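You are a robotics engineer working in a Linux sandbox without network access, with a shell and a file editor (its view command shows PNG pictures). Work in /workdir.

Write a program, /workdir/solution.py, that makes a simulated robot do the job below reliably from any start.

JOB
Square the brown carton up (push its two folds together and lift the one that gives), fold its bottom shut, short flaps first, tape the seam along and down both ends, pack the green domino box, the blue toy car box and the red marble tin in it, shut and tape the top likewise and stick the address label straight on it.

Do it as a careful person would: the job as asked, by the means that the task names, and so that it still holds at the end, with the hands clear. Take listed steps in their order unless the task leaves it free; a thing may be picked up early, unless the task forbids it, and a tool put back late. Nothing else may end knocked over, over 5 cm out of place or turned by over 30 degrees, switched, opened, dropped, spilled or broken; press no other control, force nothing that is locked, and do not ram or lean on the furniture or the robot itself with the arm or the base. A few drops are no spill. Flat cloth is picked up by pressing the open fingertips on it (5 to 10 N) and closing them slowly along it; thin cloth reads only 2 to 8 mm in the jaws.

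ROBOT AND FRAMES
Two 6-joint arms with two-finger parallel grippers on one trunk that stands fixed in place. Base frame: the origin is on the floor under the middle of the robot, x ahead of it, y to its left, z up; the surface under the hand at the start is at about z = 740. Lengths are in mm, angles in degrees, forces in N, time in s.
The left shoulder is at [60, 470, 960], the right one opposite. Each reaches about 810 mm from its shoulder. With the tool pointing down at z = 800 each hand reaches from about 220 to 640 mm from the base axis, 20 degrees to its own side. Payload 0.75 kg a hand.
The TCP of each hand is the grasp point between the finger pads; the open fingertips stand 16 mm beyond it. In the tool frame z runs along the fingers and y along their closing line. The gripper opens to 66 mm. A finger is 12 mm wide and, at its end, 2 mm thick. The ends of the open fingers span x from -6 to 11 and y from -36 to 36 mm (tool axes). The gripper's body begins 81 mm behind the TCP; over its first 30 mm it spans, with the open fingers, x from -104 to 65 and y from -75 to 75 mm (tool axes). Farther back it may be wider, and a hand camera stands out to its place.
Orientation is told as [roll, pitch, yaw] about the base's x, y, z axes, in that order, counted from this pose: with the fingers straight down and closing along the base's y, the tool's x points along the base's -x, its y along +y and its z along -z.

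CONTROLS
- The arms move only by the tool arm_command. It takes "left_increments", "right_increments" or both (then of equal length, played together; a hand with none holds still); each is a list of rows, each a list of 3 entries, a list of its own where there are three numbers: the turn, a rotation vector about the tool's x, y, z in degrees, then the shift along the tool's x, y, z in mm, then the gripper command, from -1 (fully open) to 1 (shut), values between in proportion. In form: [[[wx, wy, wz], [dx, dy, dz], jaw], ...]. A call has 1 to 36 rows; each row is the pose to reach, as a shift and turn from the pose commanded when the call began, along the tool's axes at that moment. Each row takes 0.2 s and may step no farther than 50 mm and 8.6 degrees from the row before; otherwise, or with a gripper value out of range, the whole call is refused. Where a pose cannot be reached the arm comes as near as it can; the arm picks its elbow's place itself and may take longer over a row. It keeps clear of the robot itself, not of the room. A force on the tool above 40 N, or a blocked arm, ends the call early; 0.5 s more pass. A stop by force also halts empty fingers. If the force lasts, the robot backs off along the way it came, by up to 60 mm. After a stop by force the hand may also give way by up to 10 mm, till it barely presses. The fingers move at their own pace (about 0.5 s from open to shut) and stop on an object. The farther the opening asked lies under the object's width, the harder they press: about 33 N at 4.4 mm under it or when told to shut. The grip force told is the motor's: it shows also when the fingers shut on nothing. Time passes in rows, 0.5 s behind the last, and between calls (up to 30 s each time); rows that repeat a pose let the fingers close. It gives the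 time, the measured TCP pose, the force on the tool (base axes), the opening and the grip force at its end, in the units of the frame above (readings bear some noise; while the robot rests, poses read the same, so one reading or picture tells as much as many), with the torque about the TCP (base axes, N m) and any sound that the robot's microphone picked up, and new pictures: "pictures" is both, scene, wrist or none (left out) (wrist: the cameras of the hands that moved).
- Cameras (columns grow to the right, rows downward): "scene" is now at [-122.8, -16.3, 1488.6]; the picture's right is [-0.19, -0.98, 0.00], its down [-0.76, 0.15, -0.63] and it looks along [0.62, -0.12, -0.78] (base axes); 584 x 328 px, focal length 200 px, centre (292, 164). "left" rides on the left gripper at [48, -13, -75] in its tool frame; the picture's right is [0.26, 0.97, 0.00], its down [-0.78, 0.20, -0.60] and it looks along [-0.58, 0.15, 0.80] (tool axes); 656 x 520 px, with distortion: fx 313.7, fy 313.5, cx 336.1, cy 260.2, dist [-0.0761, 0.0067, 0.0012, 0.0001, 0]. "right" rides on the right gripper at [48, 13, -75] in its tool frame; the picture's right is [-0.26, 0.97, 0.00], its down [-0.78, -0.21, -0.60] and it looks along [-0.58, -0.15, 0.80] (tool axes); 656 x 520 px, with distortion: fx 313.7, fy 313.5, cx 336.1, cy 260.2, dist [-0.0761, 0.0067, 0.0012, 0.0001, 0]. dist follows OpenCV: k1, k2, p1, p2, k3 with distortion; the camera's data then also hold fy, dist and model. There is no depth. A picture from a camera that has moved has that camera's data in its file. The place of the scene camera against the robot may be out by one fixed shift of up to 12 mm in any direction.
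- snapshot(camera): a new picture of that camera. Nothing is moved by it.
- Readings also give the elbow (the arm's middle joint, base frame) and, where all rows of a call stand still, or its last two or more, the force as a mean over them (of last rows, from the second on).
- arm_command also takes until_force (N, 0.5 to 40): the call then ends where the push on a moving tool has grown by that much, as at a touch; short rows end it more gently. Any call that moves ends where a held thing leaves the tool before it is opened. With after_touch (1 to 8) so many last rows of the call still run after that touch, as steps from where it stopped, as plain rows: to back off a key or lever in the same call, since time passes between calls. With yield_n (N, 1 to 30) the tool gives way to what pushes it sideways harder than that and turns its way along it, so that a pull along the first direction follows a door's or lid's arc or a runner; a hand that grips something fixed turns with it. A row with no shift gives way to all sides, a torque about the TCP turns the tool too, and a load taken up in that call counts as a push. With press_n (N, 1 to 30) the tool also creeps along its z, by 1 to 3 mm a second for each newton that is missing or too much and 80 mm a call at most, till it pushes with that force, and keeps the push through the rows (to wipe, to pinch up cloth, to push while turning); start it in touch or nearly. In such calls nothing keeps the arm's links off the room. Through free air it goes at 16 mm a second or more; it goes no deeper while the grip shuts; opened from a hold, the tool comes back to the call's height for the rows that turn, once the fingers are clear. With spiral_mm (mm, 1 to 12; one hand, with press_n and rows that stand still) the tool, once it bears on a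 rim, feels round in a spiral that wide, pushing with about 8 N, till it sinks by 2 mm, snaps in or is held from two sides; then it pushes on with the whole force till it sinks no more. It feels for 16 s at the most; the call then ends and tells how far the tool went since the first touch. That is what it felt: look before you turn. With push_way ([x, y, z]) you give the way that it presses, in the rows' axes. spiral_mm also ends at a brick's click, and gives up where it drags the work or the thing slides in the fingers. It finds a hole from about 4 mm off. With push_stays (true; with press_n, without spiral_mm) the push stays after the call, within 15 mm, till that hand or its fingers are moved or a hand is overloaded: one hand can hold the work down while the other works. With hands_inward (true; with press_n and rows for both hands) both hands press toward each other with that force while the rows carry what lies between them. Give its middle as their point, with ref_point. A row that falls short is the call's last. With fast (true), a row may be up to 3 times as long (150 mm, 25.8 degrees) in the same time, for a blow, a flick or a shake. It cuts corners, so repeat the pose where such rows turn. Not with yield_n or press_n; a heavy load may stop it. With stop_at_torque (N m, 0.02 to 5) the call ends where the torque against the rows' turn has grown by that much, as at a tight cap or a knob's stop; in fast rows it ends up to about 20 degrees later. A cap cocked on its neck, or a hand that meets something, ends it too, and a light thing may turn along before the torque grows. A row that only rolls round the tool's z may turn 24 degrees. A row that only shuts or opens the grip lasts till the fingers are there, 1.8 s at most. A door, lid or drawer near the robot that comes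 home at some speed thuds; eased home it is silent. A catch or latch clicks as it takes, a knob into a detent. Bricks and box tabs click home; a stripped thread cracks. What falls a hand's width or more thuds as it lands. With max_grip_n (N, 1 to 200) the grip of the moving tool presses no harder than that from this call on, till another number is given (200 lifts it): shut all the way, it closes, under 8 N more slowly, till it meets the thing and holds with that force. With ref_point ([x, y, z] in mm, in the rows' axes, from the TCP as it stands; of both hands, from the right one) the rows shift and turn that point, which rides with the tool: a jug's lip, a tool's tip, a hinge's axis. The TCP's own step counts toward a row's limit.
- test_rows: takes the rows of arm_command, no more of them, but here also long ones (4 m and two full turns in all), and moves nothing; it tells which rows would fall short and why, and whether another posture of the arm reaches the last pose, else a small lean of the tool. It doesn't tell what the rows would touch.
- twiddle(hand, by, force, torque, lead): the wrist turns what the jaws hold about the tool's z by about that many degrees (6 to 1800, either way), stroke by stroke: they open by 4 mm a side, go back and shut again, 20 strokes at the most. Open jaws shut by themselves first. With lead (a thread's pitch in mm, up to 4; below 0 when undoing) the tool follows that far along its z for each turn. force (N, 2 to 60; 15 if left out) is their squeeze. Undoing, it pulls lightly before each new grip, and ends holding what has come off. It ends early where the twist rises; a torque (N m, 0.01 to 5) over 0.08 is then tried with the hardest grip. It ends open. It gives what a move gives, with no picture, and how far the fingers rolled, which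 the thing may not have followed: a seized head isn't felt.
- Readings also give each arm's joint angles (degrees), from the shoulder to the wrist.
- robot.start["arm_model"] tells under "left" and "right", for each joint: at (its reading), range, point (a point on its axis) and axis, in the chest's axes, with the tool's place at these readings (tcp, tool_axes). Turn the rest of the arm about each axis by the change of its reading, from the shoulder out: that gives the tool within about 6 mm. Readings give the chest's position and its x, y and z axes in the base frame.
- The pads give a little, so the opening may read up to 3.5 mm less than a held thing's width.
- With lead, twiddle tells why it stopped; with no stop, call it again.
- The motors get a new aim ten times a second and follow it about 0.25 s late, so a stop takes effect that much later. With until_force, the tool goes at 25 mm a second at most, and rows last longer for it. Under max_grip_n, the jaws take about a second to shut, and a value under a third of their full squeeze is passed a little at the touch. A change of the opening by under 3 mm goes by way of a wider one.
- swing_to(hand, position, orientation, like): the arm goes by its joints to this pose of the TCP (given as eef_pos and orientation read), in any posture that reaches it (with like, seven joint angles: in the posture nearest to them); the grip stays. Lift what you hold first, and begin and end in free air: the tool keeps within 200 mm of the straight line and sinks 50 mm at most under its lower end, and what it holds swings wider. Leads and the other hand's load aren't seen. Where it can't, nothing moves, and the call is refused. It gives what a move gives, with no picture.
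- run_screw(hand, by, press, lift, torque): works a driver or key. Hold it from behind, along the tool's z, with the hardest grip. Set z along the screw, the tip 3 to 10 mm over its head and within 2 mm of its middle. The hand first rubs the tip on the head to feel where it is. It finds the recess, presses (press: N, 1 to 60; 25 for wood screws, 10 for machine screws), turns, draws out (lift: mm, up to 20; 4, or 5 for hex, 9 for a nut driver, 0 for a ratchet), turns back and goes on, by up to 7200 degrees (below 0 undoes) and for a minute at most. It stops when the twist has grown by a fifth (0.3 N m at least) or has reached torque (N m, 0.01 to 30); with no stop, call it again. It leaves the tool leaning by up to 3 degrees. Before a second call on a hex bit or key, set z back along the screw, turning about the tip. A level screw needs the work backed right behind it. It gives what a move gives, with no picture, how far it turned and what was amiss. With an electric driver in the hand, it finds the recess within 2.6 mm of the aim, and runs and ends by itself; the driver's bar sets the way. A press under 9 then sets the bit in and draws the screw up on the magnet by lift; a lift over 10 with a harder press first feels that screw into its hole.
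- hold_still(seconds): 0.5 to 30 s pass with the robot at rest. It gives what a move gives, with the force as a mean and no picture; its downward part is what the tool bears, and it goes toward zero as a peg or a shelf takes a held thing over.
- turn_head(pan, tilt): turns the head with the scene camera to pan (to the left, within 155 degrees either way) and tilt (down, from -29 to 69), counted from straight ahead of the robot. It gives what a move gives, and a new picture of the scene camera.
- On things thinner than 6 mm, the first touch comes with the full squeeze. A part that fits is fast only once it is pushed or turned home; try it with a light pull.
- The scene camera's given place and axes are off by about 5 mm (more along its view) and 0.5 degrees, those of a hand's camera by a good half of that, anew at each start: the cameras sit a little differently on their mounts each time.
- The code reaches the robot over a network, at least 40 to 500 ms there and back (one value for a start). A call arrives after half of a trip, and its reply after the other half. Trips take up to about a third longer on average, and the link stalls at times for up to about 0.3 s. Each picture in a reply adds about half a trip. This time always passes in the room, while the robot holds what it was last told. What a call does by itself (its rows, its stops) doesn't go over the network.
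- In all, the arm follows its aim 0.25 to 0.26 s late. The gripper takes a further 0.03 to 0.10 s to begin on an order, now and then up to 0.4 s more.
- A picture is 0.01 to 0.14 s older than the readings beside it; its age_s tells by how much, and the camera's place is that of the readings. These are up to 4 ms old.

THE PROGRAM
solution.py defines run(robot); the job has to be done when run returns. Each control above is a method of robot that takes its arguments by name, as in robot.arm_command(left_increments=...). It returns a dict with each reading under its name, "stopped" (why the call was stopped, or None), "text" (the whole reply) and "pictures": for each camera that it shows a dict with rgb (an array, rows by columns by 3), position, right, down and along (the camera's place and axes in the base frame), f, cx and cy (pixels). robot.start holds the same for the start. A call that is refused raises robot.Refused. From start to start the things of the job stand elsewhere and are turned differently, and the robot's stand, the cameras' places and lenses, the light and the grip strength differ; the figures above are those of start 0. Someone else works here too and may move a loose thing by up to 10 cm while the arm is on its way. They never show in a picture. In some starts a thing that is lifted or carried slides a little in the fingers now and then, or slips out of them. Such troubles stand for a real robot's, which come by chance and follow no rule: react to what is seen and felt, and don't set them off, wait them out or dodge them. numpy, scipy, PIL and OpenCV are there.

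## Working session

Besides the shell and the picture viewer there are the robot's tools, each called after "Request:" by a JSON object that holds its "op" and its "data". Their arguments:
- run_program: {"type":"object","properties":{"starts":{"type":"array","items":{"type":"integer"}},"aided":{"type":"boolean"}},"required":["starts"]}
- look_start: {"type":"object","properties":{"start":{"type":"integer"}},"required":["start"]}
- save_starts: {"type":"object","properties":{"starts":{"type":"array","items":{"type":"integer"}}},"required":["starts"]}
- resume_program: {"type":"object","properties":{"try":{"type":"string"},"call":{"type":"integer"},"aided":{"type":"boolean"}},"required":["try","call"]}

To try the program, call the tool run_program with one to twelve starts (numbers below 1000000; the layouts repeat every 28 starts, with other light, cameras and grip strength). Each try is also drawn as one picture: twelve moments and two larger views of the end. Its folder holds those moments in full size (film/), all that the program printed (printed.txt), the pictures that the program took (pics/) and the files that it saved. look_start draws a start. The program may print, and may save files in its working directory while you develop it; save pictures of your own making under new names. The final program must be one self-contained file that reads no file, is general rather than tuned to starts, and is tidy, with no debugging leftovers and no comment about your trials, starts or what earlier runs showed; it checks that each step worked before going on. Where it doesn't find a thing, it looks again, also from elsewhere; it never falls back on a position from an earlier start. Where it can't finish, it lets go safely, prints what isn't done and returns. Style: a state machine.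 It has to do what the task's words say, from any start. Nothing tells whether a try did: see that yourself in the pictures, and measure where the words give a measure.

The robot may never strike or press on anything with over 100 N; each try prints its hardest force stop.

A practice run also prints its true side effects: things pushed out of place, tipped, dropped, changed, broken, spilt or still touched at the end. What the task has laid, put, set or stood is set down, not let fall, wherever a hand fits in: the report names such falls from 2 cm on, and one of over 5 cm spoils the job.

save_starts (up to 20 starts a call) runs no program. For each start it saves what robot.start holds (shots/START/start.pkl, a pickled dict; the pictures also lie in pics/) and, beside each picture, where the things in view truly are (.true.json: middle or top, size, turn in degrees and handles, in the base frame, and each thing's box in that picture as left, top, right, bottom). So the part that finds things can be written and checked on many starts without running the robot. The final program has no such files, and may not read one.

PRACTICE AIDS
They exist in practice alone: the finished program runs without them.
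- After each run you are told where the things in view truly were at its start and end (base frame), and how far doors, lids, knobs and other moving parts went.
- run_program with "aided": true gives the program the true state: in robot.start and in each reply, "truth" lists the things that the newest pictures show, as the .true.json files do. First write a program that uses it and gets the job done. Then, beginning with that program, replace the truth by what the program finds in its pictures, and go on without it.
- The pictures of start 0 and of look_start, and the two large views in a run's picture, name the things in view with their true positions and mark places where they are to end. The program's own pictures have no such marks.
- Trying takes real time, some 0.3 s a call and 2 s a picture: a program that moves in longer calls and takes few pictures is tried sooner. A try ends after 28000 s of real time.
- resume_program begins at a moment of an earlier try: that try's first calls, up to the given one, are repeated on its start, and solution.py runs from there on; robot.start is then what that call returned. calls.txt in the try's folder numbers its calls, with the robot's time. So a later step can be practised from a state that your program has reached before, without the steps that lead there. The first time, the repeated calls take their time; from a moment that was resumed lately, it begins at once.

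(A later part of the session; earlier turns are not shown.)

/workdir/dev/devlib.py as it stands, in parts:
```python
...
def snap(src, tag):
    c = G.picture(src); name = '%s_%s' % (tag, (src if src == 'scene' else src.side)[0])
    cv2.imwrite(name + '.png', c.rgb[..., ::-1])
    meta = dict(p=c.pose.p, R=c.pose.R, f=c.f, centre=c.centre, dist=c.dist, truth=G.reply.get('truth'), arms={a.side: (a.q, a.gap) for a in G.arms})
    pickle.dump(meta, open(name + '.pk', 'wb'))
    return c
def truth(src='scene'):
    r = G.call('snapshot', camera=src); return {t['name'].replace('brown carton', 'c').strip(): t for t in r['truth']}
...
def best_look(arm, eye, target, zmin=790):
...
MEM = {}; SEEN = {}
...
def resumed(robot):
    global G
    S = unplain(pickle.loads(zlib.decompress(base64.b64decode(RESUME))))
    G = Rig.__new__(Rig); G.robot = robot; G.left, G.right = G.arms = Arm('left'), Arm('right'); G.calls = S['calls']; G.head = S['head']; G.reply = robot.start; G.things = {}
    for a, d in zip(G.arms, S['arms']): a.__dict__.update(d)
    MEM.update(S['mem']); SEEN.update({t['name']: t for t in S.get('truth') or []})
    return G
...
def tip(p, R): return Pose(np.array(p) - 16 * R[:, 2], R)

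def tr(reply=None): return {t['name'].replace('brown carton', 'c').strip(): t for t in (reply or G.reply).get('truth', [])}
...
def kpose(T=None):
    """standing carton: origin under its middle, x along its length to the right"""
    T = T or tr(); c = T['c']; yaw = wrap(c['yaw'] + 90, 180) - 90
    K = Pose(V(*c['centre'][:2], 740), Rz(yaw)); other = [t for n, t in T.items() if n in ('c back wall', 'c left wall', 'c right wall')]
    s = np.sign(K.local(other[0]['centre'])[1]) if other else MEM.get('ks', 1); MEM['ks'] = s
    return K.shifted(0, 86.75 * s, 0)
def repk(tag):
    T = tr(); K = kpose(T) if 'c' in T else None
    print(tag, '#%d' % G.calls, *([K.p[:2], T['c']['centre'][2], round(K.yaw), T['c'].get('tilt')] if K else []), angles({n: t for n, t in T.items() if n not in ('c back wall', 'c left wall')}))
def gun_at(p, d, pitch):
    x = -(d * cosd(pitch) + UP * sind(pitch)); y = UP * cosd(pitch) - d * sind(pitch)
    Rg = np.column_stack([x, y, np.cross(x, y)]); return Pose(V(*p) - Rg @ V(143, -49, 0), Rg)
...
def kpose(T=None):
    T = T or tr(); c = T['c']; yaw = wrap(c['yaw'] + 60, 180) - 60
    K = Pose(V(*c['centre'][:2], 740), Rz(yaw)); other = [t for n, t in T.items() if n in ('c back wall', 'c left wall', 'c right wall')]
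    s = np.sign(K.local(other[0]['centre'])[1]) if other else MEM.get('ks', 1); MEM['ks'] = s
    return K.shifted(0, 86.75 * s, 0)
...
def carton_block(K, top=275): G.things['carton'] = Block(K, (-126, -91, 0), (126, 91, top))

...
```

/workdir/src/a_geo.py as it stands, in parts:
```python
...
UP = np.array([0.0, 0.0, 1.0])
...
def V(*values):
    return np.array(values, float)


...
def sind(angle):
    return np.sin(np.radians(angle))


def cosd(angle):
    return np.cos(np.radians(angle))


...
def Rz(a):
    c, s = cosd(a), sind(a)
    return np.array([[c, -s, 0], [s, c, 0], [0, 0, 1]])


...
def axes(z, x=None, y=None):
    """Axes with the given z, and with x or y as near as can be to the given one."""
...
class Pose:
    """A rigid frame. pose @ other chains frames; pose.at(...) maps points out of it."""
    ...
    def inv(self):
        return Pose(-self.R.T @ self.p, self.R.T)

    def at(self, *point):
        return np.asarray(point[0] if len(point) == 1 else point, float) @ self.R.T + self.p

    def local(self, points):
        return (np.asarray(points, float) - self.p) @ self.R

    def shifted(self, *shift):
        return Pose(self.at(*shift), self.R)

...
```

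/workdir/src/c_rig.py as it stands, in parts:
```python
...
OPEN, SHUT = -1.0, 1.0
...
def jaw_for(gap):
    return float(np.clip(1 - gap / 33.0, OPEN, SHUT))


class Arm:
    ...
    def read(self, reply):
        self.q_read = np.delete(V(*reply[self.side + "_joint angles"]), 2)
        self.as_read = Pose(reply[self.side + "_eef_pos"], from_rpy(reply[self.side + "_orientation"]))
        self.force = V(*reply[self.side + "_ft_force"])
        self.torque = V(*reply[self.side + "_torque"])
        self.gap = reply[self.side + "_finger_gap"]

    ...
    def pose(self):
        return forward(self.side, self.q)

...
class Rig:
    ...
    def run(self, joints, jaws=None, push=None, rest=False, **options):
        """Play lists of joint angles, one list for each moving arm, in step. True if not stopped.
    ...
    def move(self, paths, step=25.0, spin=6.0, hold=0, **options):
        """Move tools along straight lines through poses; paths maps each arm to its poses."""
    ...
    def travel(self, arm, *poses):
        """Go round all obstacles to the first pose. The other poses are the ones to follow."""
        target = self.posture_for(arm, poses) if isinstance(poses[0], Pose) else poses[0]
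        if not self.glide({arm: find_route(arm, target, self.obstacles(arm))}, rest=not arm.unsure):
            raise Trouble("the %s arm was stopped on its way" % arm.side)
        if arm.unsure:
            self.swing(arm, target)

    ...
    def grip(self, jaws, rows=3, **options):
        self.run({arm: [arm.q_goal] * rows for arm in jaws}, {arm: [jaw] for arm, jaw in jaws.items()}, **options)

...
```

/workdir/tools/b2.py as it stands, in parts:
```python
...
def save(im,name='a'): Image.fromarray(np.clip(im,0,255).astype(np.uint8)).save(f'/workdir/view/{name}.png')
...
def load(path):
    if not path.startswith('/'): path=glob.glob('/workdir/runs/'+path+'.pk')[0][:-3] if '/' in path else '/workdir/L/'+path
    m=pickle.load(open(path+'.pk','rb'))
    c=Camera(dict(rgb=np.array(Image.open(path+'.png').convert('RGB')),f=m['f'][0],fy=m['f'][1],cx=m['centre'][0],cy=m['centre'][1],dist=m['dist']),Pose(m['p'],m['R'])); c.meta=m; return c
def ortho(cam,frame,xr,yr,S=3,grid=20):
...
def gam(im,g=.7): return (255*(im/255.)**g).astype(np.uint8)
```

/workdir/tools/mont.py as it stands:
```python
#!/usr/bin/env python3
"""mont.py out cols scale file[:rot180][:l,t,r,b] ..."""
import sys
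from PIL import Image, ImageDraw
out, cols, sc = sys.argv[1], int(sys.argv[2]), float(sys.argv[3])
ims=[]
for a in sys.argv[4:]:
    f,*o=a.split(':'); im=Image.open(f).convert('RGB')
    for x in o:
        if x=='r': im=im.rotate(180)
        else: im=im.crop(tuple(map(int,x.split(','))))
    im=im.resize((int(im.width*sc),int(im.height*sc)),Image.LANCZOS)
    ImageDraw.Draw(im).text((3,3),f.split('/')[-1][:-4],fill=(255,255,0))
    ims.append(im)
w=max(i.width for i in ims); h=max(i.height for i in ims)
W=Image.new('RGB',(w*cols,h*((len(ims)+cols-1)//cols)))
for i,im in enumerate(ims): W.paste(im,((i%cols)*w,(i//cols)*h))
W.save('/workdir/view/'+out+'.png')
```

Request:
{"op": "resume_program", "data": {"try": "045_start7", "call": 189, "aided": true}}

```text
start 7: the program ran to its end; ended at 421 s after 29 calls; force stops 0; side effects: carton back bottom is still touched; pc gun is still touched; picture: runs/046_start7/film.png
truly, at the start (base frame, mm): brown carton middle [426.0, -65.0, 742.0], turned -90.0 degrees; green domino box middle [370.0, 183.0, 758.0], turned 28.0 degrees; brown carton inside top [381.0, -65.0, 828.0], turned -90.0 degrees; blue toy car box middle [471.0, 357.0, 760.0], turned -71.0 degrees; red marble tin middle [294.0, -446.0, 766.0], turned -81.0 degrees; address label middle [579.0, 170.0, 815.0], turned -119.0 degrees; brown carton front bottom flap middle [332.0, -65.0, 742.0], turned to 0.0 degrees (shut 90.0, open 0.0); brown carton left bottom flap middle [336.0, -29.0, 749.0], turned to 0.0 degrees (shut 90.0, open 0.0); brown carton back bottom flap middle [332.0, -234.0, 752.0], turned to 0.0 degrees (shut 90.0, open 0.0); brown carton left wall middle [426.0, -30.0, 749.0], turned to 2.0 degrees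 (shut 90.0, open 0.0); brown carton back wall middle [425.0, -235.0, 752.0], turned to 178.0 degrees (shut 90.0, open 0.0); brown carton front top flap middle [520.0, -65.0, 742.0], turned to 0.0 degrees (shut 90.0, open 0.0); brown carton left top flap middle [516.0, -30.0, 749.0], turned to 0.0 degrees (shut 90.0, open 0.0); brown carton back top flap middle [519.0, -235.0, 752.0], turned to 0.0 degrees (shut 90.0, open 0.0); label feeder middle [607.0, 154.0, 777.0], turned -119.0 degrees; red tape gun middle [521.0, -446.0, 769.0], turned -10.0 degrees
truly, at the end (base frame, mm): brown carton middle [320.0, -139.0, 876.0], turned -33.0 degrees; green domino box middle [370.0, 183.0, 758.0], turned 28.0 degrees; brown carton inside top [368.0, -67.0, 921.0], turned -33.0 degrees; blue toy car box middle [471.0, 357.0, 760.0], turned -71.0 degrees; red marble tin middle [294.0, -446.0, 766.0], turned -81.0 degrees; address label middle [579.0, 170.0, 815.0], turned -119.0 degrees; brown carton back bottom flap middle [387.0, -27.0, 927.0], turned to 90.3 degrees (shut 90.0, open 0.0); red tape gun middle [75.0, -56.0, 1107.0], turned -33.0 degrees; brown carton back wall middle [411.0, 9.0, 876.0], turned to 88.5 degrees (shut 90.0, open 0.0); brown carton left bottom flap middle [300.0, -22.0, 923.0], turned to 90.8 degrees (shut 90.0, open 0.0); brown carton front bottom flap middle [344.0, -103.0, 927.0], turned to 89.7 degrees (shut 90.0, open 0.0); brown carton left wall middle [263.0, 1.0, 876.0], turned to 91.5 degrees (shut 90.0, open 0.0); brown carton back top flap middle [410.0, 8.0, 783.0], turned to 0.9 degrees (shut 90.0, open 0.0); brown carton left top flap middle [263.0, 1.0, 786.0], turned to 0.0 degrees (shut 90.0, open 0.0); label feeder middle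 [607.0, 154.0, 777.0], turned -119.0 degrees
truly, parts that move: brown carton front bottom flap turns from 90 (shut) to 0 (open) degrees: 0 at the start, 0 to 90.3 on the way, 89.7 at the end; brown carton left bottom flap turns from 90 (shut) to 0 (open) degrees: 0 at the start, 0 to 90.8 on the way, 90.8 at the end; brown carton back bottom flap turns from 90 (shut) to 0 (open) degrees: 0 at the start, 0 to 90.3 on the way, 90.3 at the end; brown carton left wall turns from 90 (shut) to 0 (open) degrees: 2 at the start, 2 to 91.5 on the way, 91.5 at the end; brown carton back wall turns from 90 (shut) to 0 (open) degrees: 178 at the start, 88.5 to 178 on the way, 88.5 at the end; brown carton front top flap turns from 90 (shut) to 0 (open) degrees: 0 at the start, 0 to 0.8 on the way, 0.6 at the end; brown carton left top flap turns from 90 (shut) to 0 (open) degrees: 0 at the start, 0 to 0 on the way, 0 at the end; brown carton back top flap turns from 90 (shut) to 0 (open) degrees: 0 at the start, 0 to 0.9 on the way, 0.9 at the end
```

```bash
cd /workdir && tools/last; ls L L/pics | head -40
```

```text
19:54:43
/workdir/runs/046_start7
on 32 #192 K [-137.9   53.9  163.8] F [-9.3  6.7 -5.3] 22.1
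  #193 heard: snap
  down #193 K [-137.9   52.3   95.2] F [-5.5  1.1 -1.2] 22.1
on 22 #197 K [-136.2   -1.2  166.1] F [-10.4   7.3  -6.1] 22.1
  #198 heard: rip
  down #198 K [-136.7   -1.4   95.7] F [-5.9  0.3 -1.2] 22.1
on 12 #202 K [-134.7  -51.3  166.3] F [-10.5   4.9  -6.7] 22.1
  down #203 K [-134.7  -50.9   98.3] F [ 1.1 -3.8 -0.2] 22.1
  #205 heard: snap
top 5 #209 K [-37.7 -55.4 199.6] F [-2.4  1.1  1.5] 21.6
  along #210 K [-106.8  -57.4  198.8] F [ 5.8 -3.1  2.5] 21.6
top 20 #214 K [ 44.4 -56.6 198.6] F [ 1.3 -0.3  2.2] 21.6
  along #215 K [-26.8 -58.1 198.8] F [ 4.1 -4.7 -0.1] 21.6
L:
a_s.pk
a_s.png
b_s.pk
b_s.png
calls.txt
film
film.png
hist.pk
pics
printed.txt
solution.py

L/pics:
242_scene.json
242_scene.png
260_scene.json
260_scene.png
273_scene.json
273_scene.png
```

```bash
cd /workdir && ls L/film && python3 tools/mont.py a 2 3 L/a_s.png:0:200,90,400,250 L/b_s.png:0:200,90,400,250
```

```text
00_336s.png
01_355s.png
02_355s.png
03_362s.png
04_382s.png
05_382s.png
06_396s.png
07_396s.png
08_419s.png
09_421s.png
10_421s.png
11_421s.pngTraceback (most recent call last):
  File "/workdir/tools/mont.py", line 11, in <module>
    else: im=im.crop(tuple(map(int,x.split(','))))
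             ~~~~~~~^^^^^^^^^^^^^^^^^^^^^^^^^^^^^^
    if box[2] < box[0]:
       ~~~^^^
IndexError: tuple index out of range
```

View /workdir/runs/046_start7/film.png

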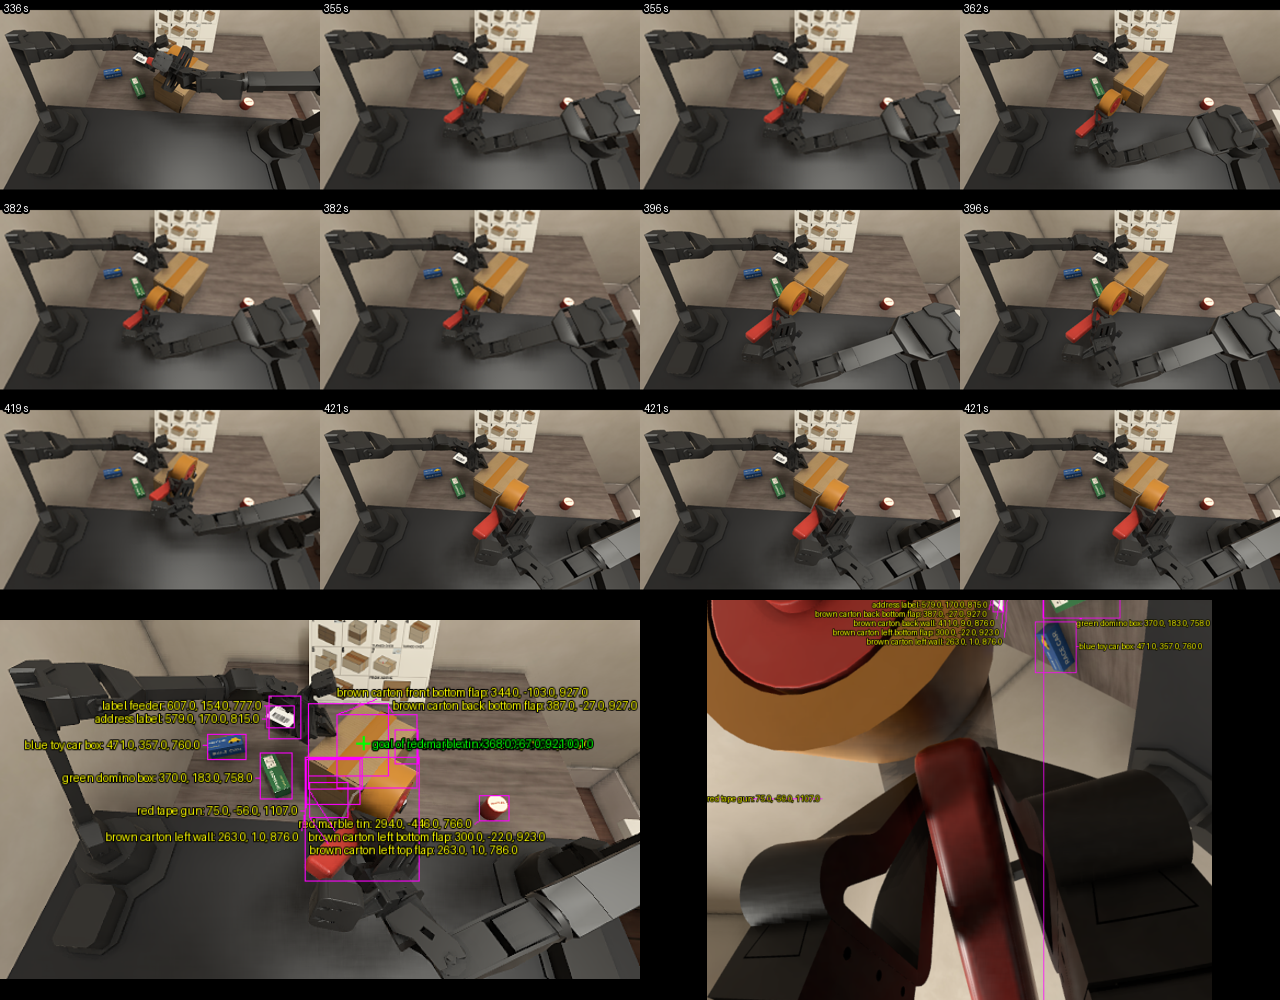

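```bash
cd /workdir && cat tools/mont.py; python3 -c "
from PIL import Image
print(Image.open('L/film/03_362s.png').size)"; cat L/calls.txt | tail -32 | cut -c1-200
```

```text
#!/usr/bin/env python3
"""mont.py out cols scale file[:rot180][:l,t,r,b] ..."""
import sys
from PIL import Image, ImageDraw
out, cols, sc = sys.argv[1], int(sys.argv[2]), float(sys.argv[3])
ims=[]
for a in sys.argv[4:]:
    f,*o=a.split(':'); im=Image.open(f).convert('RGB')
    for x in o:
        if x=='r': im=im.rotate(180)
        else: im=im.crop(tuple(map(int,x.split(','))))
    im=im.resize((int(im.width*sc),int(im.height*sc)),Image.LANCZOS)
    ImageDraw.Draw(im).text((3,3),f.split('/')[-1][:-4],fill=(255,255,0))
    ims.append(im)
w=max(i.width for i in ims); h=max(i.height for i in ims)
W=Image.new('RGB',(w*cols,h*((len(ims)+cols-1)//cols)))
for i,im in enumerate(ims): W.paste(im,((i%cols)*w,(i//cols)*h))
W.save('/workdir/view/'+out+'.png')
(640, 400)
187 359.5 s snapshot
188 362.0 s arm_command
189 362.3 s snapshot
190 364.4 s arm_command
191 366.3 s arm_command
192 367.6 s arm_command
193 371.3 s arm_command
194 373.2 s arm_command
195 374.6 s arm_command
196 376.5 s arm_command
197 377.7 s arm_command
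198 381.4 s arm_command
199 383.3 s arm_command
200 384.8 s arm_command
201 386.6 s arm_command
202 387.9 s arm_command
203 391.7 s arm_command
204 393.5 s arm_command
205 395.9 s arm_command
206 396.3 s snapshot
207 398.6 s arm_command
208 400.6 s arm_command
209 401.9 s arm_command
210 405.6 s arm_command
211 407.4 s arm_command
212 409.7 s arm_command
213 411.8 s arm_command
214 413.0 s arm_command
215 416.7 s arm_command
216 418.6 s arm_command
217 420.6 s arm_command
218 421.0 s snapshot
```

```bash
cd /workdir && python3 tools/mont.py a 2 3 L/a_s.png:200,60,420,240 L/b_s.png:200,60,420,240 L/film/03_362s.png:240,70,460,250 L/film/06_396s.png:240,70,460,250
```

```text
(no output)
```

View /workdir/view/a.png

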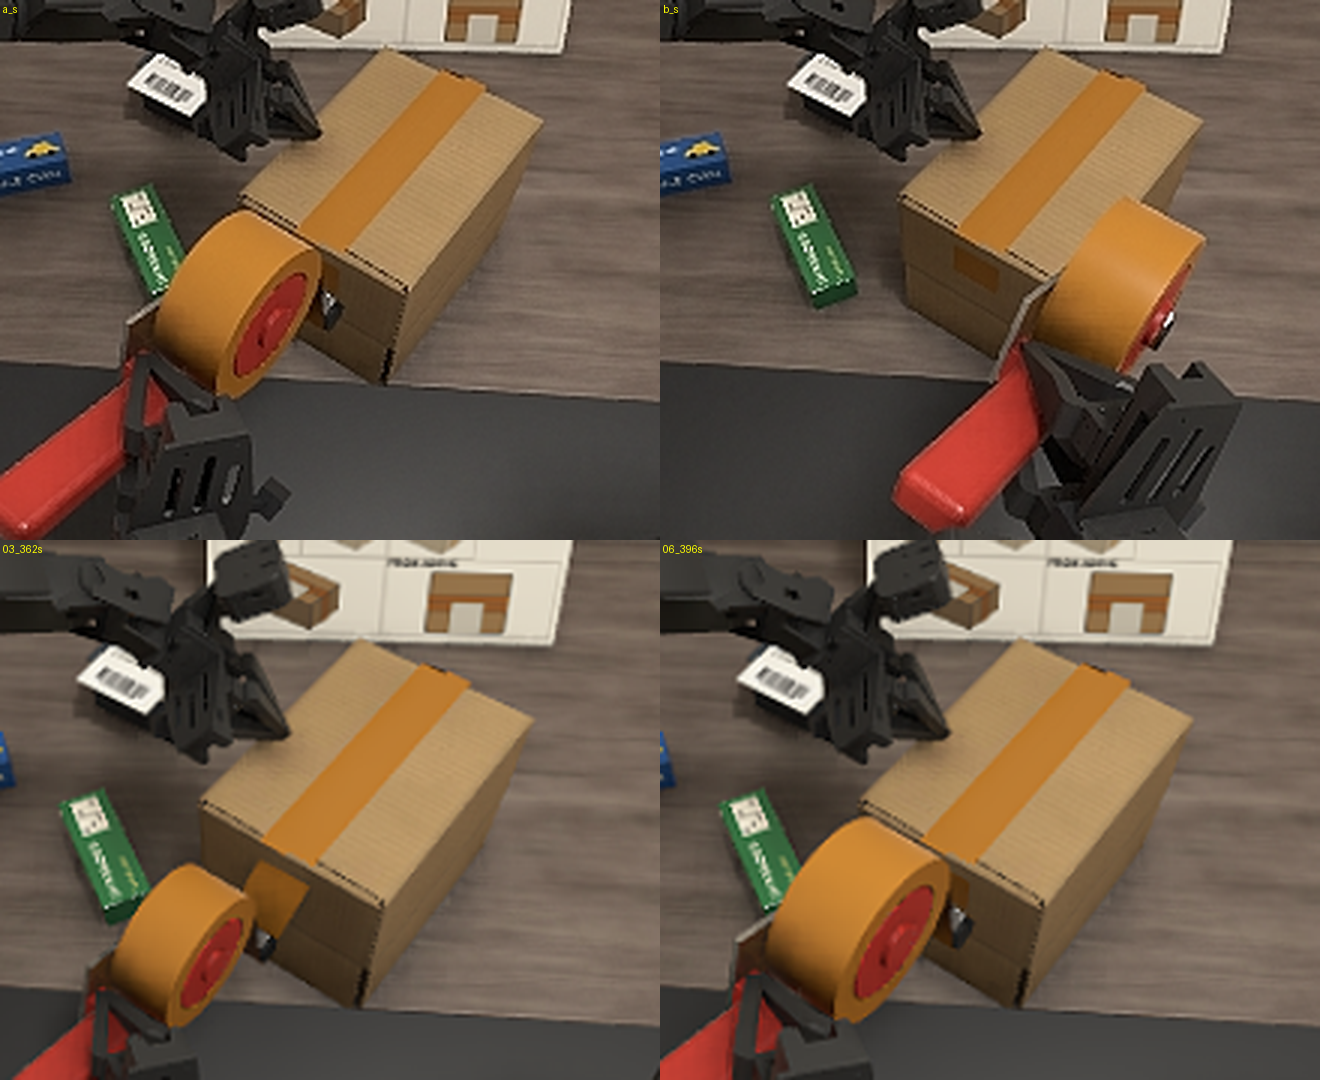

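```bash
cd /workdir && ls runs/045_start7/film runs/045_start7/*.png; python3 tools/mont.py a 3 4 runs/045_start7/down_s.png:220,110,330,220 runs/045_start7/p26_s.png:220,110,330,220 runs/045_start7/p10_s.png:220,110,330,220 runs/045_start7/away_s.png:220,110,330,220 L/film/04_382s.png:260,150,370,260 L/b_s.png:250,110,360,220; grep -n heard runs/04[345]_start7/printed.txt; cat runs/045_start7/printed.txt | grep -v '^ *$' | cut -c1-170
```

```text
runs/045_start7/a_s.png
runs/045_start7/away_s.png
runs/045_start7/b_s.png
runs/045_start7/down_s.png
runs/045_start7/film.png
runs/045_start7/p10_s.png
runs/045_start7/p18_s.png
runs/045_start7/p26_s.png
runs/045_start7/p34_s.png

runs/045_start7/film:
00_322s.png
01_340s.png
02_340s.png
03_345s.png
04_351s.png
05_353s.png
06_353s.png
07_355s.png
08_357s.png
09_360s.png
10_362s.png
11_363s.png
runs/043_start7/printed.txt:13:  #159 heard: rip, rip
runs/043_start7/printed.txt:16:  #161 heard: rip, rip
runs/044_start7/printed.txt:4:  #170 heard: rip
runs/044_start7/printed.txt:6:  #171 heard: rip, rip
runs/044_start7/printed.txt:8:  #172 heard: rip
runs/044_start7/printed.txt:12:  #175 heard: rip
runs/045_start7/printed.txt:2:  #174 heard: rip
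start #173 K [-115.7   -4.2  192.3] F [ 4.8 -5.2  0.5] 23.1 [ 3.   3.1 -5.9] [-87.2 -27.   -3.8]
  #174 heard: rip
beyond #174 K [-153.5   -4.   186.9] F [ 4.1 -5.6 -5.3] 21.8 [ 6.2 -1.  -6.9] [-86.8 -18.4  -1.2]
below #175 K [-148.6   -3.4  165.4] F [-0.7  0.  -1.1] 22.1 [ 6.1 -0.6 -6.4] [-87.  -19.   -1.3]
below #176 K [-148.6   -3.4  165.4] F [-0.7  0.  -1.1] 22.1 [ 6.1 -0.6 -6.4] [-87.  -19.   -1.3]
press #177 K [-141.2   -2.   164.1] F [-8.5  7.4 -4.5] 22.1 [ 6.4 -1.8 -5.9] [-86.9 -19.7  -0.7]
down #178 K [-140.6   -3.1  114.5] F [-4.   0.4 -1.7] 22.1 [ 5.7 -0.9 -6.8] [-87.1 -18.9  -1.1]
down #179 K [-140.6   -3.1  114.5] F [-4.   0.4 -1.7] 22.1 [ 5.7 -0.9 -6.8] [-87.1 -18.9  -1.1]
pitch 34 #180 K [-141.4   -3.   111.1] F [ 1.3 -5.6 -3.4] 22.1 [ 6.4 -0.4 -6.4] [-87.8 -18.6  -1.2]
pitch 26 #182 K [-141.1   -3.4  109.9] F [ 1.5 -5.4 -2.9] 22.2 [ 4.9 -1.1 -6.5] [-87.6 -18.5  -1.7]
pitch 18 #184 K [-141.3   -2.8  109.4] F [ 0.9 -5.4 -2.9] 22.2 [ 5.7 -1.4 -6.1] [-87.6 -18.1  -2.1]
pitch 10 #186 K [-141.7   -2.3  109.8] F [ 0.9 -5.2 -1.6] 22.0 [ 5.7 -1.5 -6.2] [-88.3 -18.2  -2.2]
away #188 K [-169.7   -2.4  114. ] F [ 0.5 -0.  -7.6] 22.0 [ 6.3 -1.6 -5.9] [-87.5 -18.3  -3. ]
```

View /workdir/view/a.png

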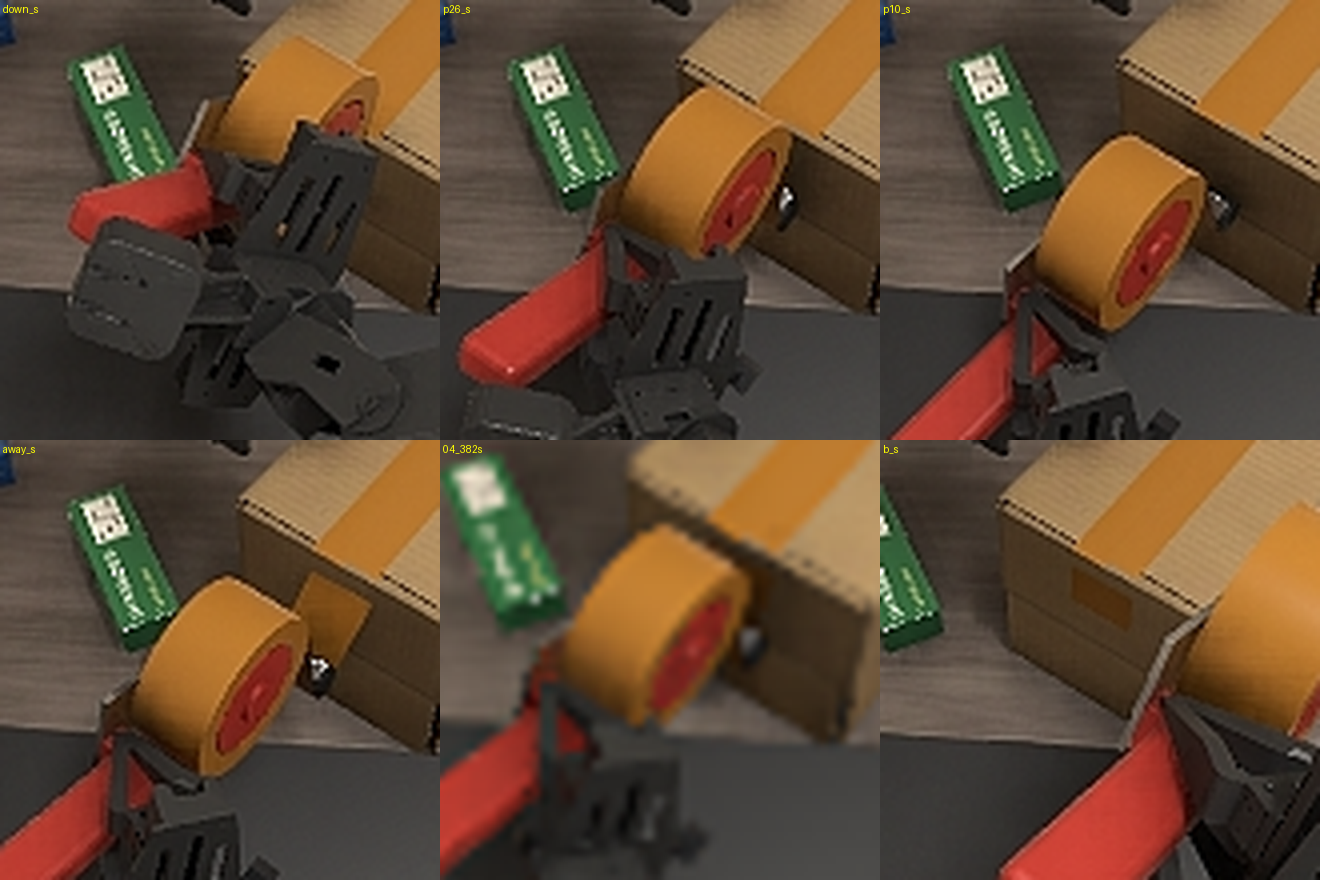

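```bash
cd /workdir && ls view | head -80; for d in runs/0*; do echo -n "$(basename $d): "; ls $d/*.png | xargs -n1 basename | grep -v film.png | tr '\n' ' ' | sed 's/.png//g' | cut -c1-130; echo; done
```

```text
a.png
b.png
003_start0: 
004_start0: 
004_start7: 
005_start7: 
006_start7: gun0_r gun1_r gun2_r gun5_r gun6_r s0_s 

007_start7: a_l a_r b_l b_r b_s hand0_l hand1_l hand2_l hand3_l s0_s 

008_start7: b_l b_r b_s 

009_start7: b_l b_r b_s 

010_start7: b_l b_r b_s 

011_start7: c0_l c0_r c1_r c2_r 

012_start7: 
013_start7: b_s 

014_start7: a_s b_s 

015_start7: a_s b_s 

016_start7: b_s 

017_start7: b_s 

018_start7: 
019_start7: a_r b_s 

020_start7: a_r b_s 

021_start7: a_r b_s 

022_start7: a_r a_s 

023_start7: a_r a_s b_s 

024_start7: a_s b_l b_r b_s 

025_start7: 
026_start7: 
027_start7: a_s 

028_start7: a_l a_r a_s b_s c_s 

029_start7: 
030_start7: at_r g0_r g2_r g3_r lift_r lift_s 

031_start7: at_r lift_s up_s 

032_start7: 
033_start7: a_l b_l c_l c_s 

034_start7: v0_l v1_l v2_l v3_l 

035_start7: a_l a_r b_l b_r b_s c_s 

036_start0: 
036_start3: 
036_start7: 
037_start7: down_l down_s out_s pinch_s 

038_start7: down_l down_s out_s pinch_s 

039_start7: 
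040_start7: 
041_start7: flat_s out_s 

042_start7: before_l before_s over_l 

043_start7: mid_l mid_r mid_s top_l up_l 

044_start7: down_s p18_s p24_s p30_s side_l 

045_start7: a_s away_s b_s down_s p10_s p18_s p26_s p34_s 

046_start7: a_s b_s 
ls: cannot access 'runs/025_start7/*.png': No such file or directory
basename: missing operand
Try 'basename --help' for more information.
```

```bash
cd /workdir && ls runs/006_start7/*.png runs/005_start7/ runs/003_start0; python3 tools/mont.py a 2 1 runs/006_start7/gun0_r.png runs/006_start7/gun1_r.png runs/006_start7/gun5_r.png runs/006_start7/gun6_r.png; python3 tools/mont.py b 2 1 runs/042_start7/before_l.png runs/043_start7/up_l.png runs/043_start7/top_l.png runs/043_start7/mid_l.png
```

```text
runs/006_start7/film.png
runs/006_start7/gun0_r.png
runs/006_start7/gun1_r.png
runs/006_start7/gun2_r.png
runs/006_start7/gun5_r.png
runs/006_start7/gun6_r.png
runs/006_start7/s0_s.png

runs/003_start0:
calls.txt
film
film.png
pics
printed.txt
solution.py

runs/005_start7/:
calls.txt
film
film.png
hy.pkl
pics
printed.txt
solution.py
```

View /workdir/view/a.png

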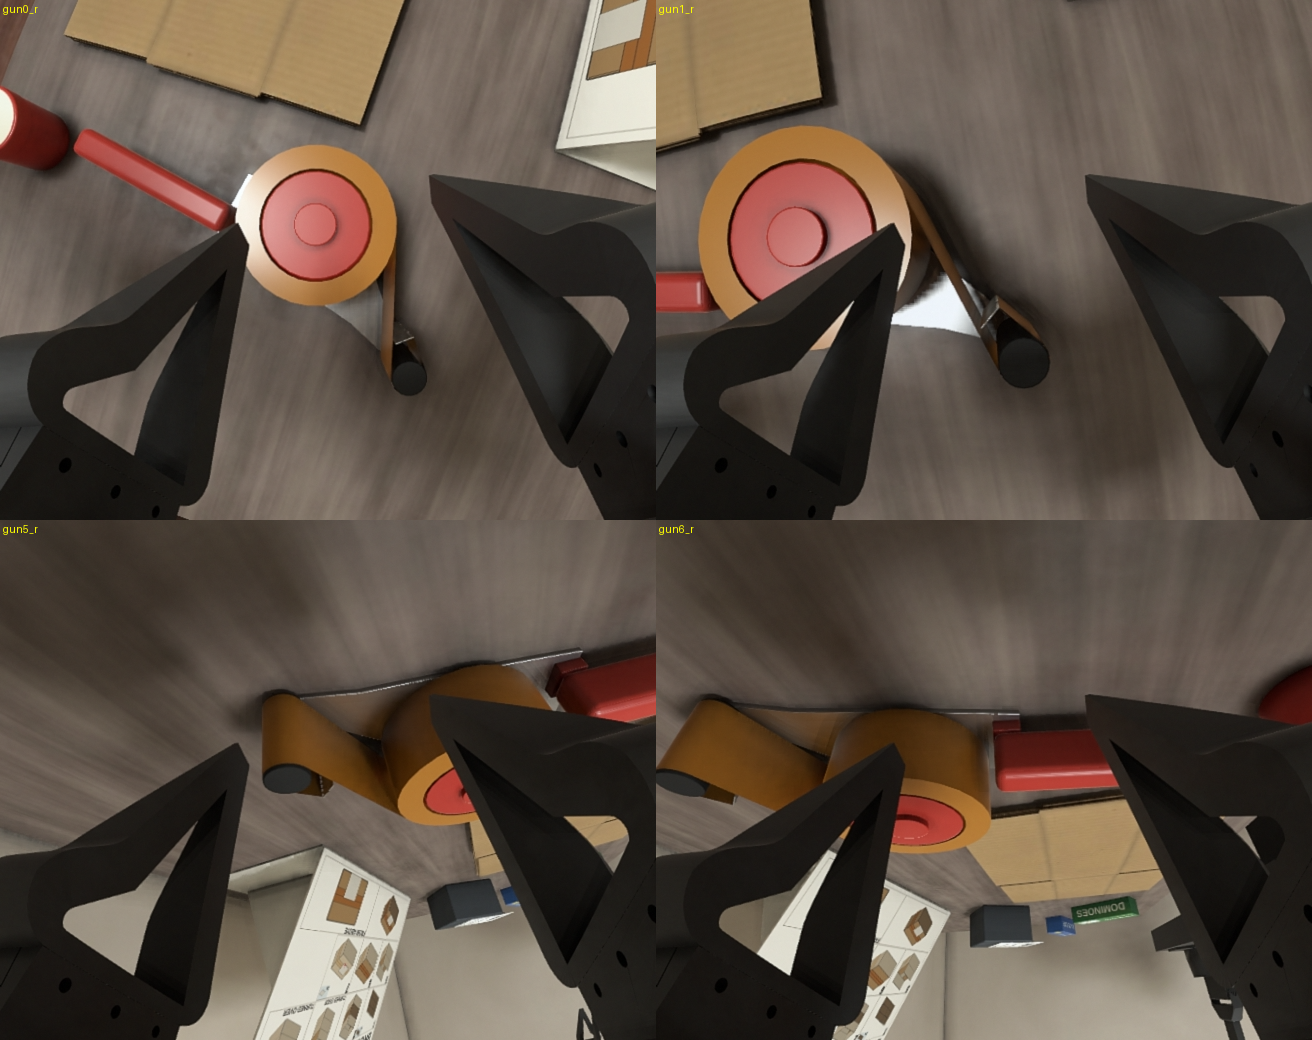

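View /workdir/view/b.png

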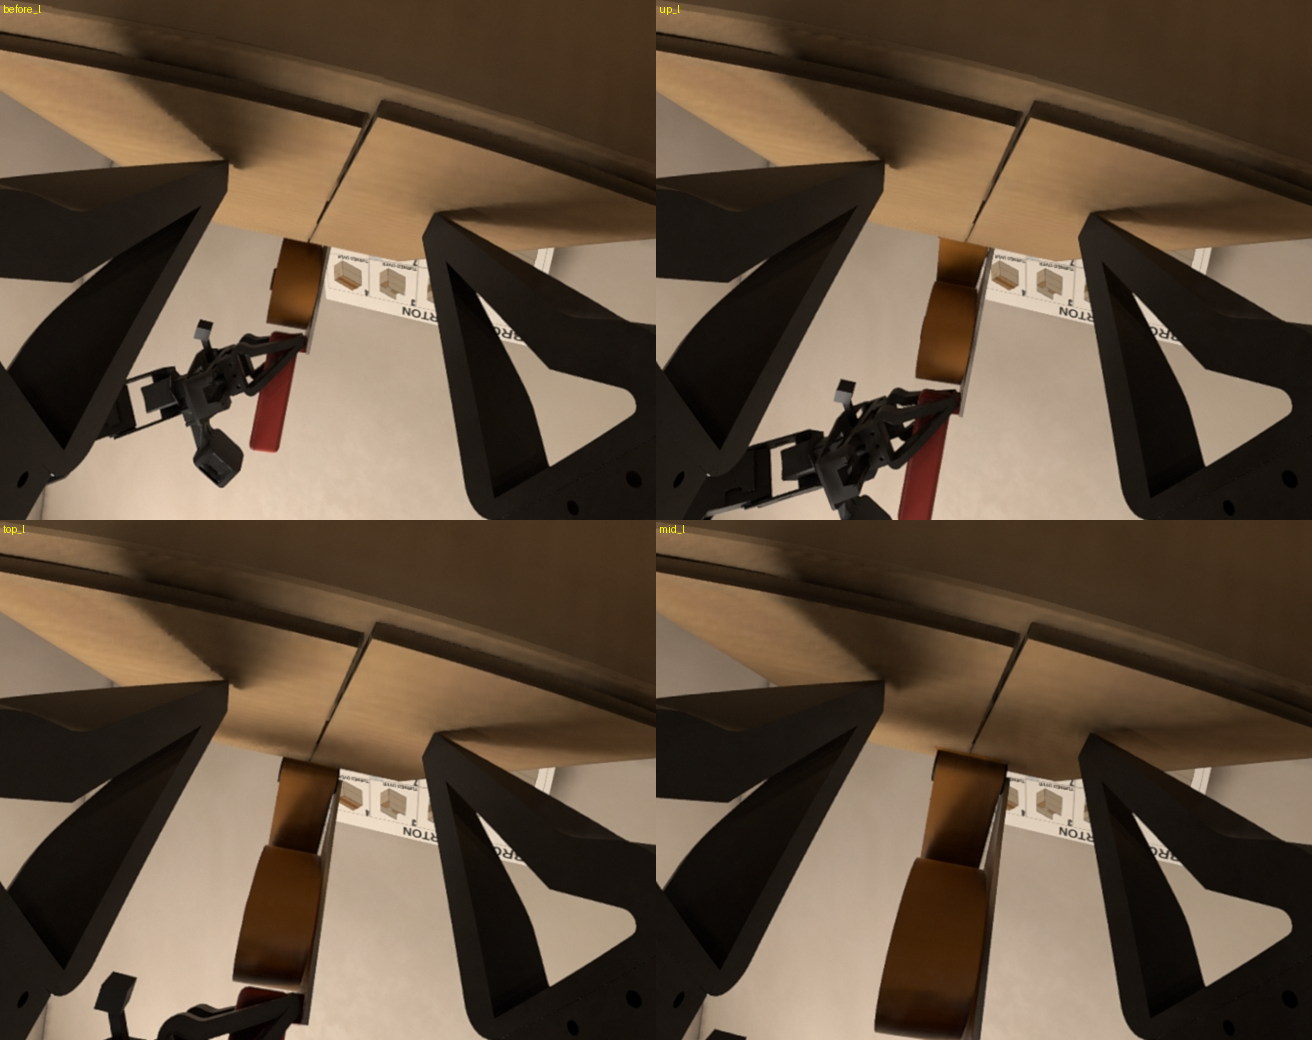

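```bash
cd /workdir && ls runs/006_start7/; cat > /tmp/o.py <<'E'
exec(open('/workdir/tools/b2.py').read())
GUN = Pose((521, -446, 769), Rz(-10))
ims=[]
for n in ('gun1_r','gun2_r'):
    c=load('/workdir/runs/006_start7/'+n)
    print(GUN.local(c.pose.p))
    ims.append(gam(ortho(c,GUN.shifted(0,0,24),(90,170),(-70,10),S=8,grid=10),.6))
save(np.hstack(ims))
E
python3 /tmp/o.py
```

```text
calls.txt
film
film.png
gun0_r.pk
gun0_r.png
gun1_r.pk
gun1_r.png
gun2_r.pk
gun2_r.png
gun5_r.pk
gun5_r.png
gun6_r.pk
gun6_r.png
pics
printed.txt
s0_s.pk
s0_s.png
solution.py
[129.6  -1.4 165.9]
[-59.8   0.5 230.2]
```

View /workdir/view/a.png

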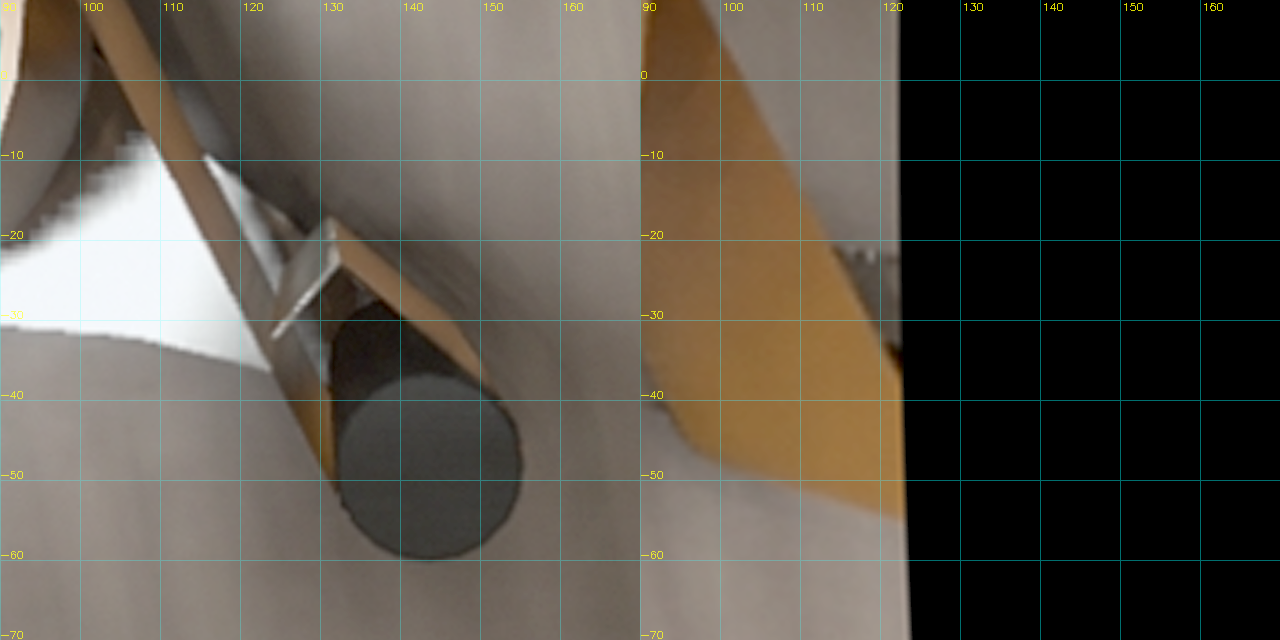

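```bash
cd /workdir && cat runs/043_start7/printed.txt | grep -v '^ *$' | cut -c1-170 | head -24; cat > dev/e27.py <<'E'
def main(robot):
    g = resumed(robot); L, R = g.arms; H = 187 + 1.75; E = 123.75; r = 11.5
    truth(); K = kpose(); u, w = K.R[:, 0], K.R[:, 1]; MEM['K'] = K
    tool = lambda uu, z, a: gun_at(K.at(uu, 0, z), -u, a) @ MEM['gun'].inv()
    def roller(): return K.local((R.pose @ MEM['gun']).at(143, -49, 0))
    def st(tag):
        t = tr().get('red tape gun'); Gp = R.pose @ MEM['gun']
        print(tag, '#%d' % g.calls, 'K', roller(), 'F', R.force @ K.R, R.gap, *([Gp.local(t['centre']), Gp.local(t['handles'][0])] if t else []))
    F = 8
    g.move({R: tool(E + 35, H - 62, 130)}); st('ready')
    g.move({R: tool(E + r, H - 62, 130)}, step=6); st('touch')
    g.run({R: [R.q_goal] * 3}, push={R: -F * u}); st('press')
    uf = roller()[0]
    g.move({R: tool(uf, H - 35, 130)}, step=5); st('up')
    g.move({R: tool(uf, H + 2, 126)}, step=5); st('up')
    for a in (45, 90):
        n = cosd(a) * u + sind(a) * UP
        g.move({R: tool(uf - r - 4 * sind(a) + r * cosd(a), H + r * sind(a), 126 - a * 0.25)}, step=3, spin=4, push={R: -F * n}); st('edge %d' % a)
    g.move({R: tool(80, H + r, 80)}, step=6, spin=4); st('top')
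    g.move({R: tool(30, H + r, 70)}, step=6); st('top'); truth()
    g.run({L: [L.q_goal] * 2}, push={L: 0 * UP}); g.move({L: L.goal + 25 * UP}, jaws={L: [SHUT]})
    d = K.R @ V(-cosd(50), sind(50), 0)
    side = lambda z: tip(K.at(-30, 66, H + z), axes(-d * sind(45) - UP * cosd(45), x=d))
    g.move({L: [side(25), side(2)]}); g.run({L: [L.q_goal] * 3}, push={L: -22 * UP}); repk('side')
    for uu, a in ((-50, 60), (-E - 4, 40)): g.move({R: tool(uu, H + r, a)}, step=6); st('top')
    for a in (45, 90):
        n = -sind(a) * u + cosd(a) * UP
        g.move({R: tool(-E - 4 * cosd(a) - r * sind(a), H - 5 * sind(a) + r * cosd(a), 40 - a * 0.2)}, step=3, spin=4, push={R: -F * n}); st('edge %d' % a)
    g.move({R: tool(-E - r, H - 30, 20)}, step=5); st('down'); un = roller()[0]
    g.move({R: tool(un, H - 55, 20)}, step=5); st('down')
    g.move({R: tool(un, H - 78, 20)}, step=5); st('down'); snap('scene', 'down')
    for a in (35, 45, 52, 60):
        g.move({R: tool(un, H - 78, a)}, spin=3, push={R: 5 * u}); st('pitch %d' % a)
    g.move({R: tool(-E - 50, H - 70, 40)}, step=6, push={R: 0 * u}); st('away'); snap('scene', 'away'); st('away')
    g.move({R: tool(-E - 70, H + 60, 40)})
    g.run({L: [L.q_goal] * 2}, push={L: 0 * UP}); g.move({L: L.goal + 60 * UP + 60 * w}); repk('free')
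    carton_block(K, 195)
    GUN = Pose((521, -446, 769), Rz(-10)); P = GUN @ MEM['gun'].inv()
    g.travel(R, P + V(0, 0, 90), P); g.move({R: P + 10 * UP}); g.move({R: P}, step=4); g.grip({R: jaw_for(44)}); R.load = np.zeros((0, 3)); g.move({R: P + V(-20, 0, 90)}); g.grip({R: OPEN})
    g.travel(R, best_look(R, K.at(E + 150, -60, H + 70), K.at(E, 0, H - 30))); snap(R, 'far'); print(tr().get('red tape gun'))
    g.travel(R, best_look(R, K.at(-E - 110, -50, H + 100), K.at(-E, 0, H - 30), 850)); snap(R, 'near'); snap('scene', 'end')
E
tools/mk e27.py 042 150 && tools/dry
```

```text
touch #152 roller [ 480.2 -143.5  865.5] F [ 8.  2. -5.] gap 21.6 err [ 3.  -1.2 -2.1] [-89.7 -20.   -2.2]
    K [135.8  -1.6 125.5] ['green domino box', 'blue toy car box', 'red marble tin', 'address label', 'red tape gun']  #152 [367.2 -68.2] 876.0 -33 90 bb=90 fb=90 ft=1 lb
press #153 roller [ 477.2 -141.6  863.4] F [ 6.  1. -5.] gap 21.6 err [ 2.9 -1.1 -2. ] [-90.3 -20.1  -2.2]
    K [132.1  -1.6 123.4] ['green domino box', 'blue toy car box', 'red marble tin', 'address label', 'red tape gun']  #153 [366.2 -68.2] 876.0 -33 90 bb=90 fb=90 ft=1 lb
up #154 roller [ 476.4 -141.8  916.6] F [ 3. -0. -9.] gap 21.6 err [ 2.  -0.3 -2.6] [-91.3 -20.2  -1.8]
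    K [131.6  -2.2 176.6] ['green domino box', 'blue toy car box', 'red marble tin', 'address label', 'red tape gun']  #154 [366.2 -68.2] 876.0 -33 90 bb=90 fb=90 ft=1 lb
edge 30 #156 roller [ 475.4 -143.9  919.2] F [ 9.  2. -4.] gap 21.6 err [ 1.7 -1.2 -2.3] [-91.3 -19.8  -2.6]
    K [131.9  -4.6 179.2] ['green domino box', 'blue toy car box', 'red marble tin', 'address label', 'red tape gun']  #156 [366.2 -68.2] 876.0 -33 90 bb=90 fb=90 ft=1 lb
edge 60 #157 roller [ 473.7 -145.8  919. ] F [10.  2. -3.] gap 21.6 err [ 2.3 -1.1 -2. ] [-90.8 -20.5  -2.3]
    K [131.6  -7.1 179. ] ['green domino box', 'blue toy car box', 'red marble tin', 'address label', 'red tape gun']  #157 [366.2 -67.2] 876.0 -33 90 bb=90 fb=90 ft=1 lb
edge 90 #158 roller [ 472.4 -147.4  919.8] F [10.  3. -2.] gap 21.6 err [ 2.5 -0.6 -2.5] [-90.7 -19.5  -2.5]
    K [131.3  -9.2 179.8] ['green domino box', 'blue toy car box', 'red marble tin', 'address label', 'red tape gun']  #158 [366.2 -67.2] 876.0 -33 90 bb=90 fb=90 ft=1 lb
  #159 heard: rip, rip
top #159 roller [ 444.9 -127.8  934.1] F [7. 3. 3.] gap 23.4 err [ 1.5  3.1 -3.5] [-88.6 -26.6  -0.4]
    K [ 97.5  -7.7 194.1] ['green domino box', 'blue toy car box', 'red marble tin', 'address label', 'red tape gun']  #159 [366.2 -67.2] 876.0 -33 90 bb=90 fb=90 ft=1 lb
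  #161 heard: rip, rip
top #161 roller [397.1 -92.7 935.6] F [-2. -6.  1.] gap 23.4 err [ 2.1  2.  -4.4] [-88.3 -26.5  -1.1]
    K [ 38.4  -4.2 195.6] ['green domino box', 'blue toy car box', 'red marble tin', 'address label', 'red tape gun']  #161 [366.2 -67.2] 876.0 -33 90 bb=90 fb=90 ft=1 lb
042_start7
built 19:58:21
   !! right call 184 [  5.  26. 125. -94.   7. -72.]
   !! right call 185 [  5.  26. 125. -99.   8. -68.]
   !! right call 186 [   5.   28.  125. -107.    8.  -60.]
   !! right call 187 [  5.  23. 127. -83.   8. -84.]
dry {'right': {'slack': 12, 'q5': 7}, 'left': {'slack': 49, 'q5': 16}} calls 194
```

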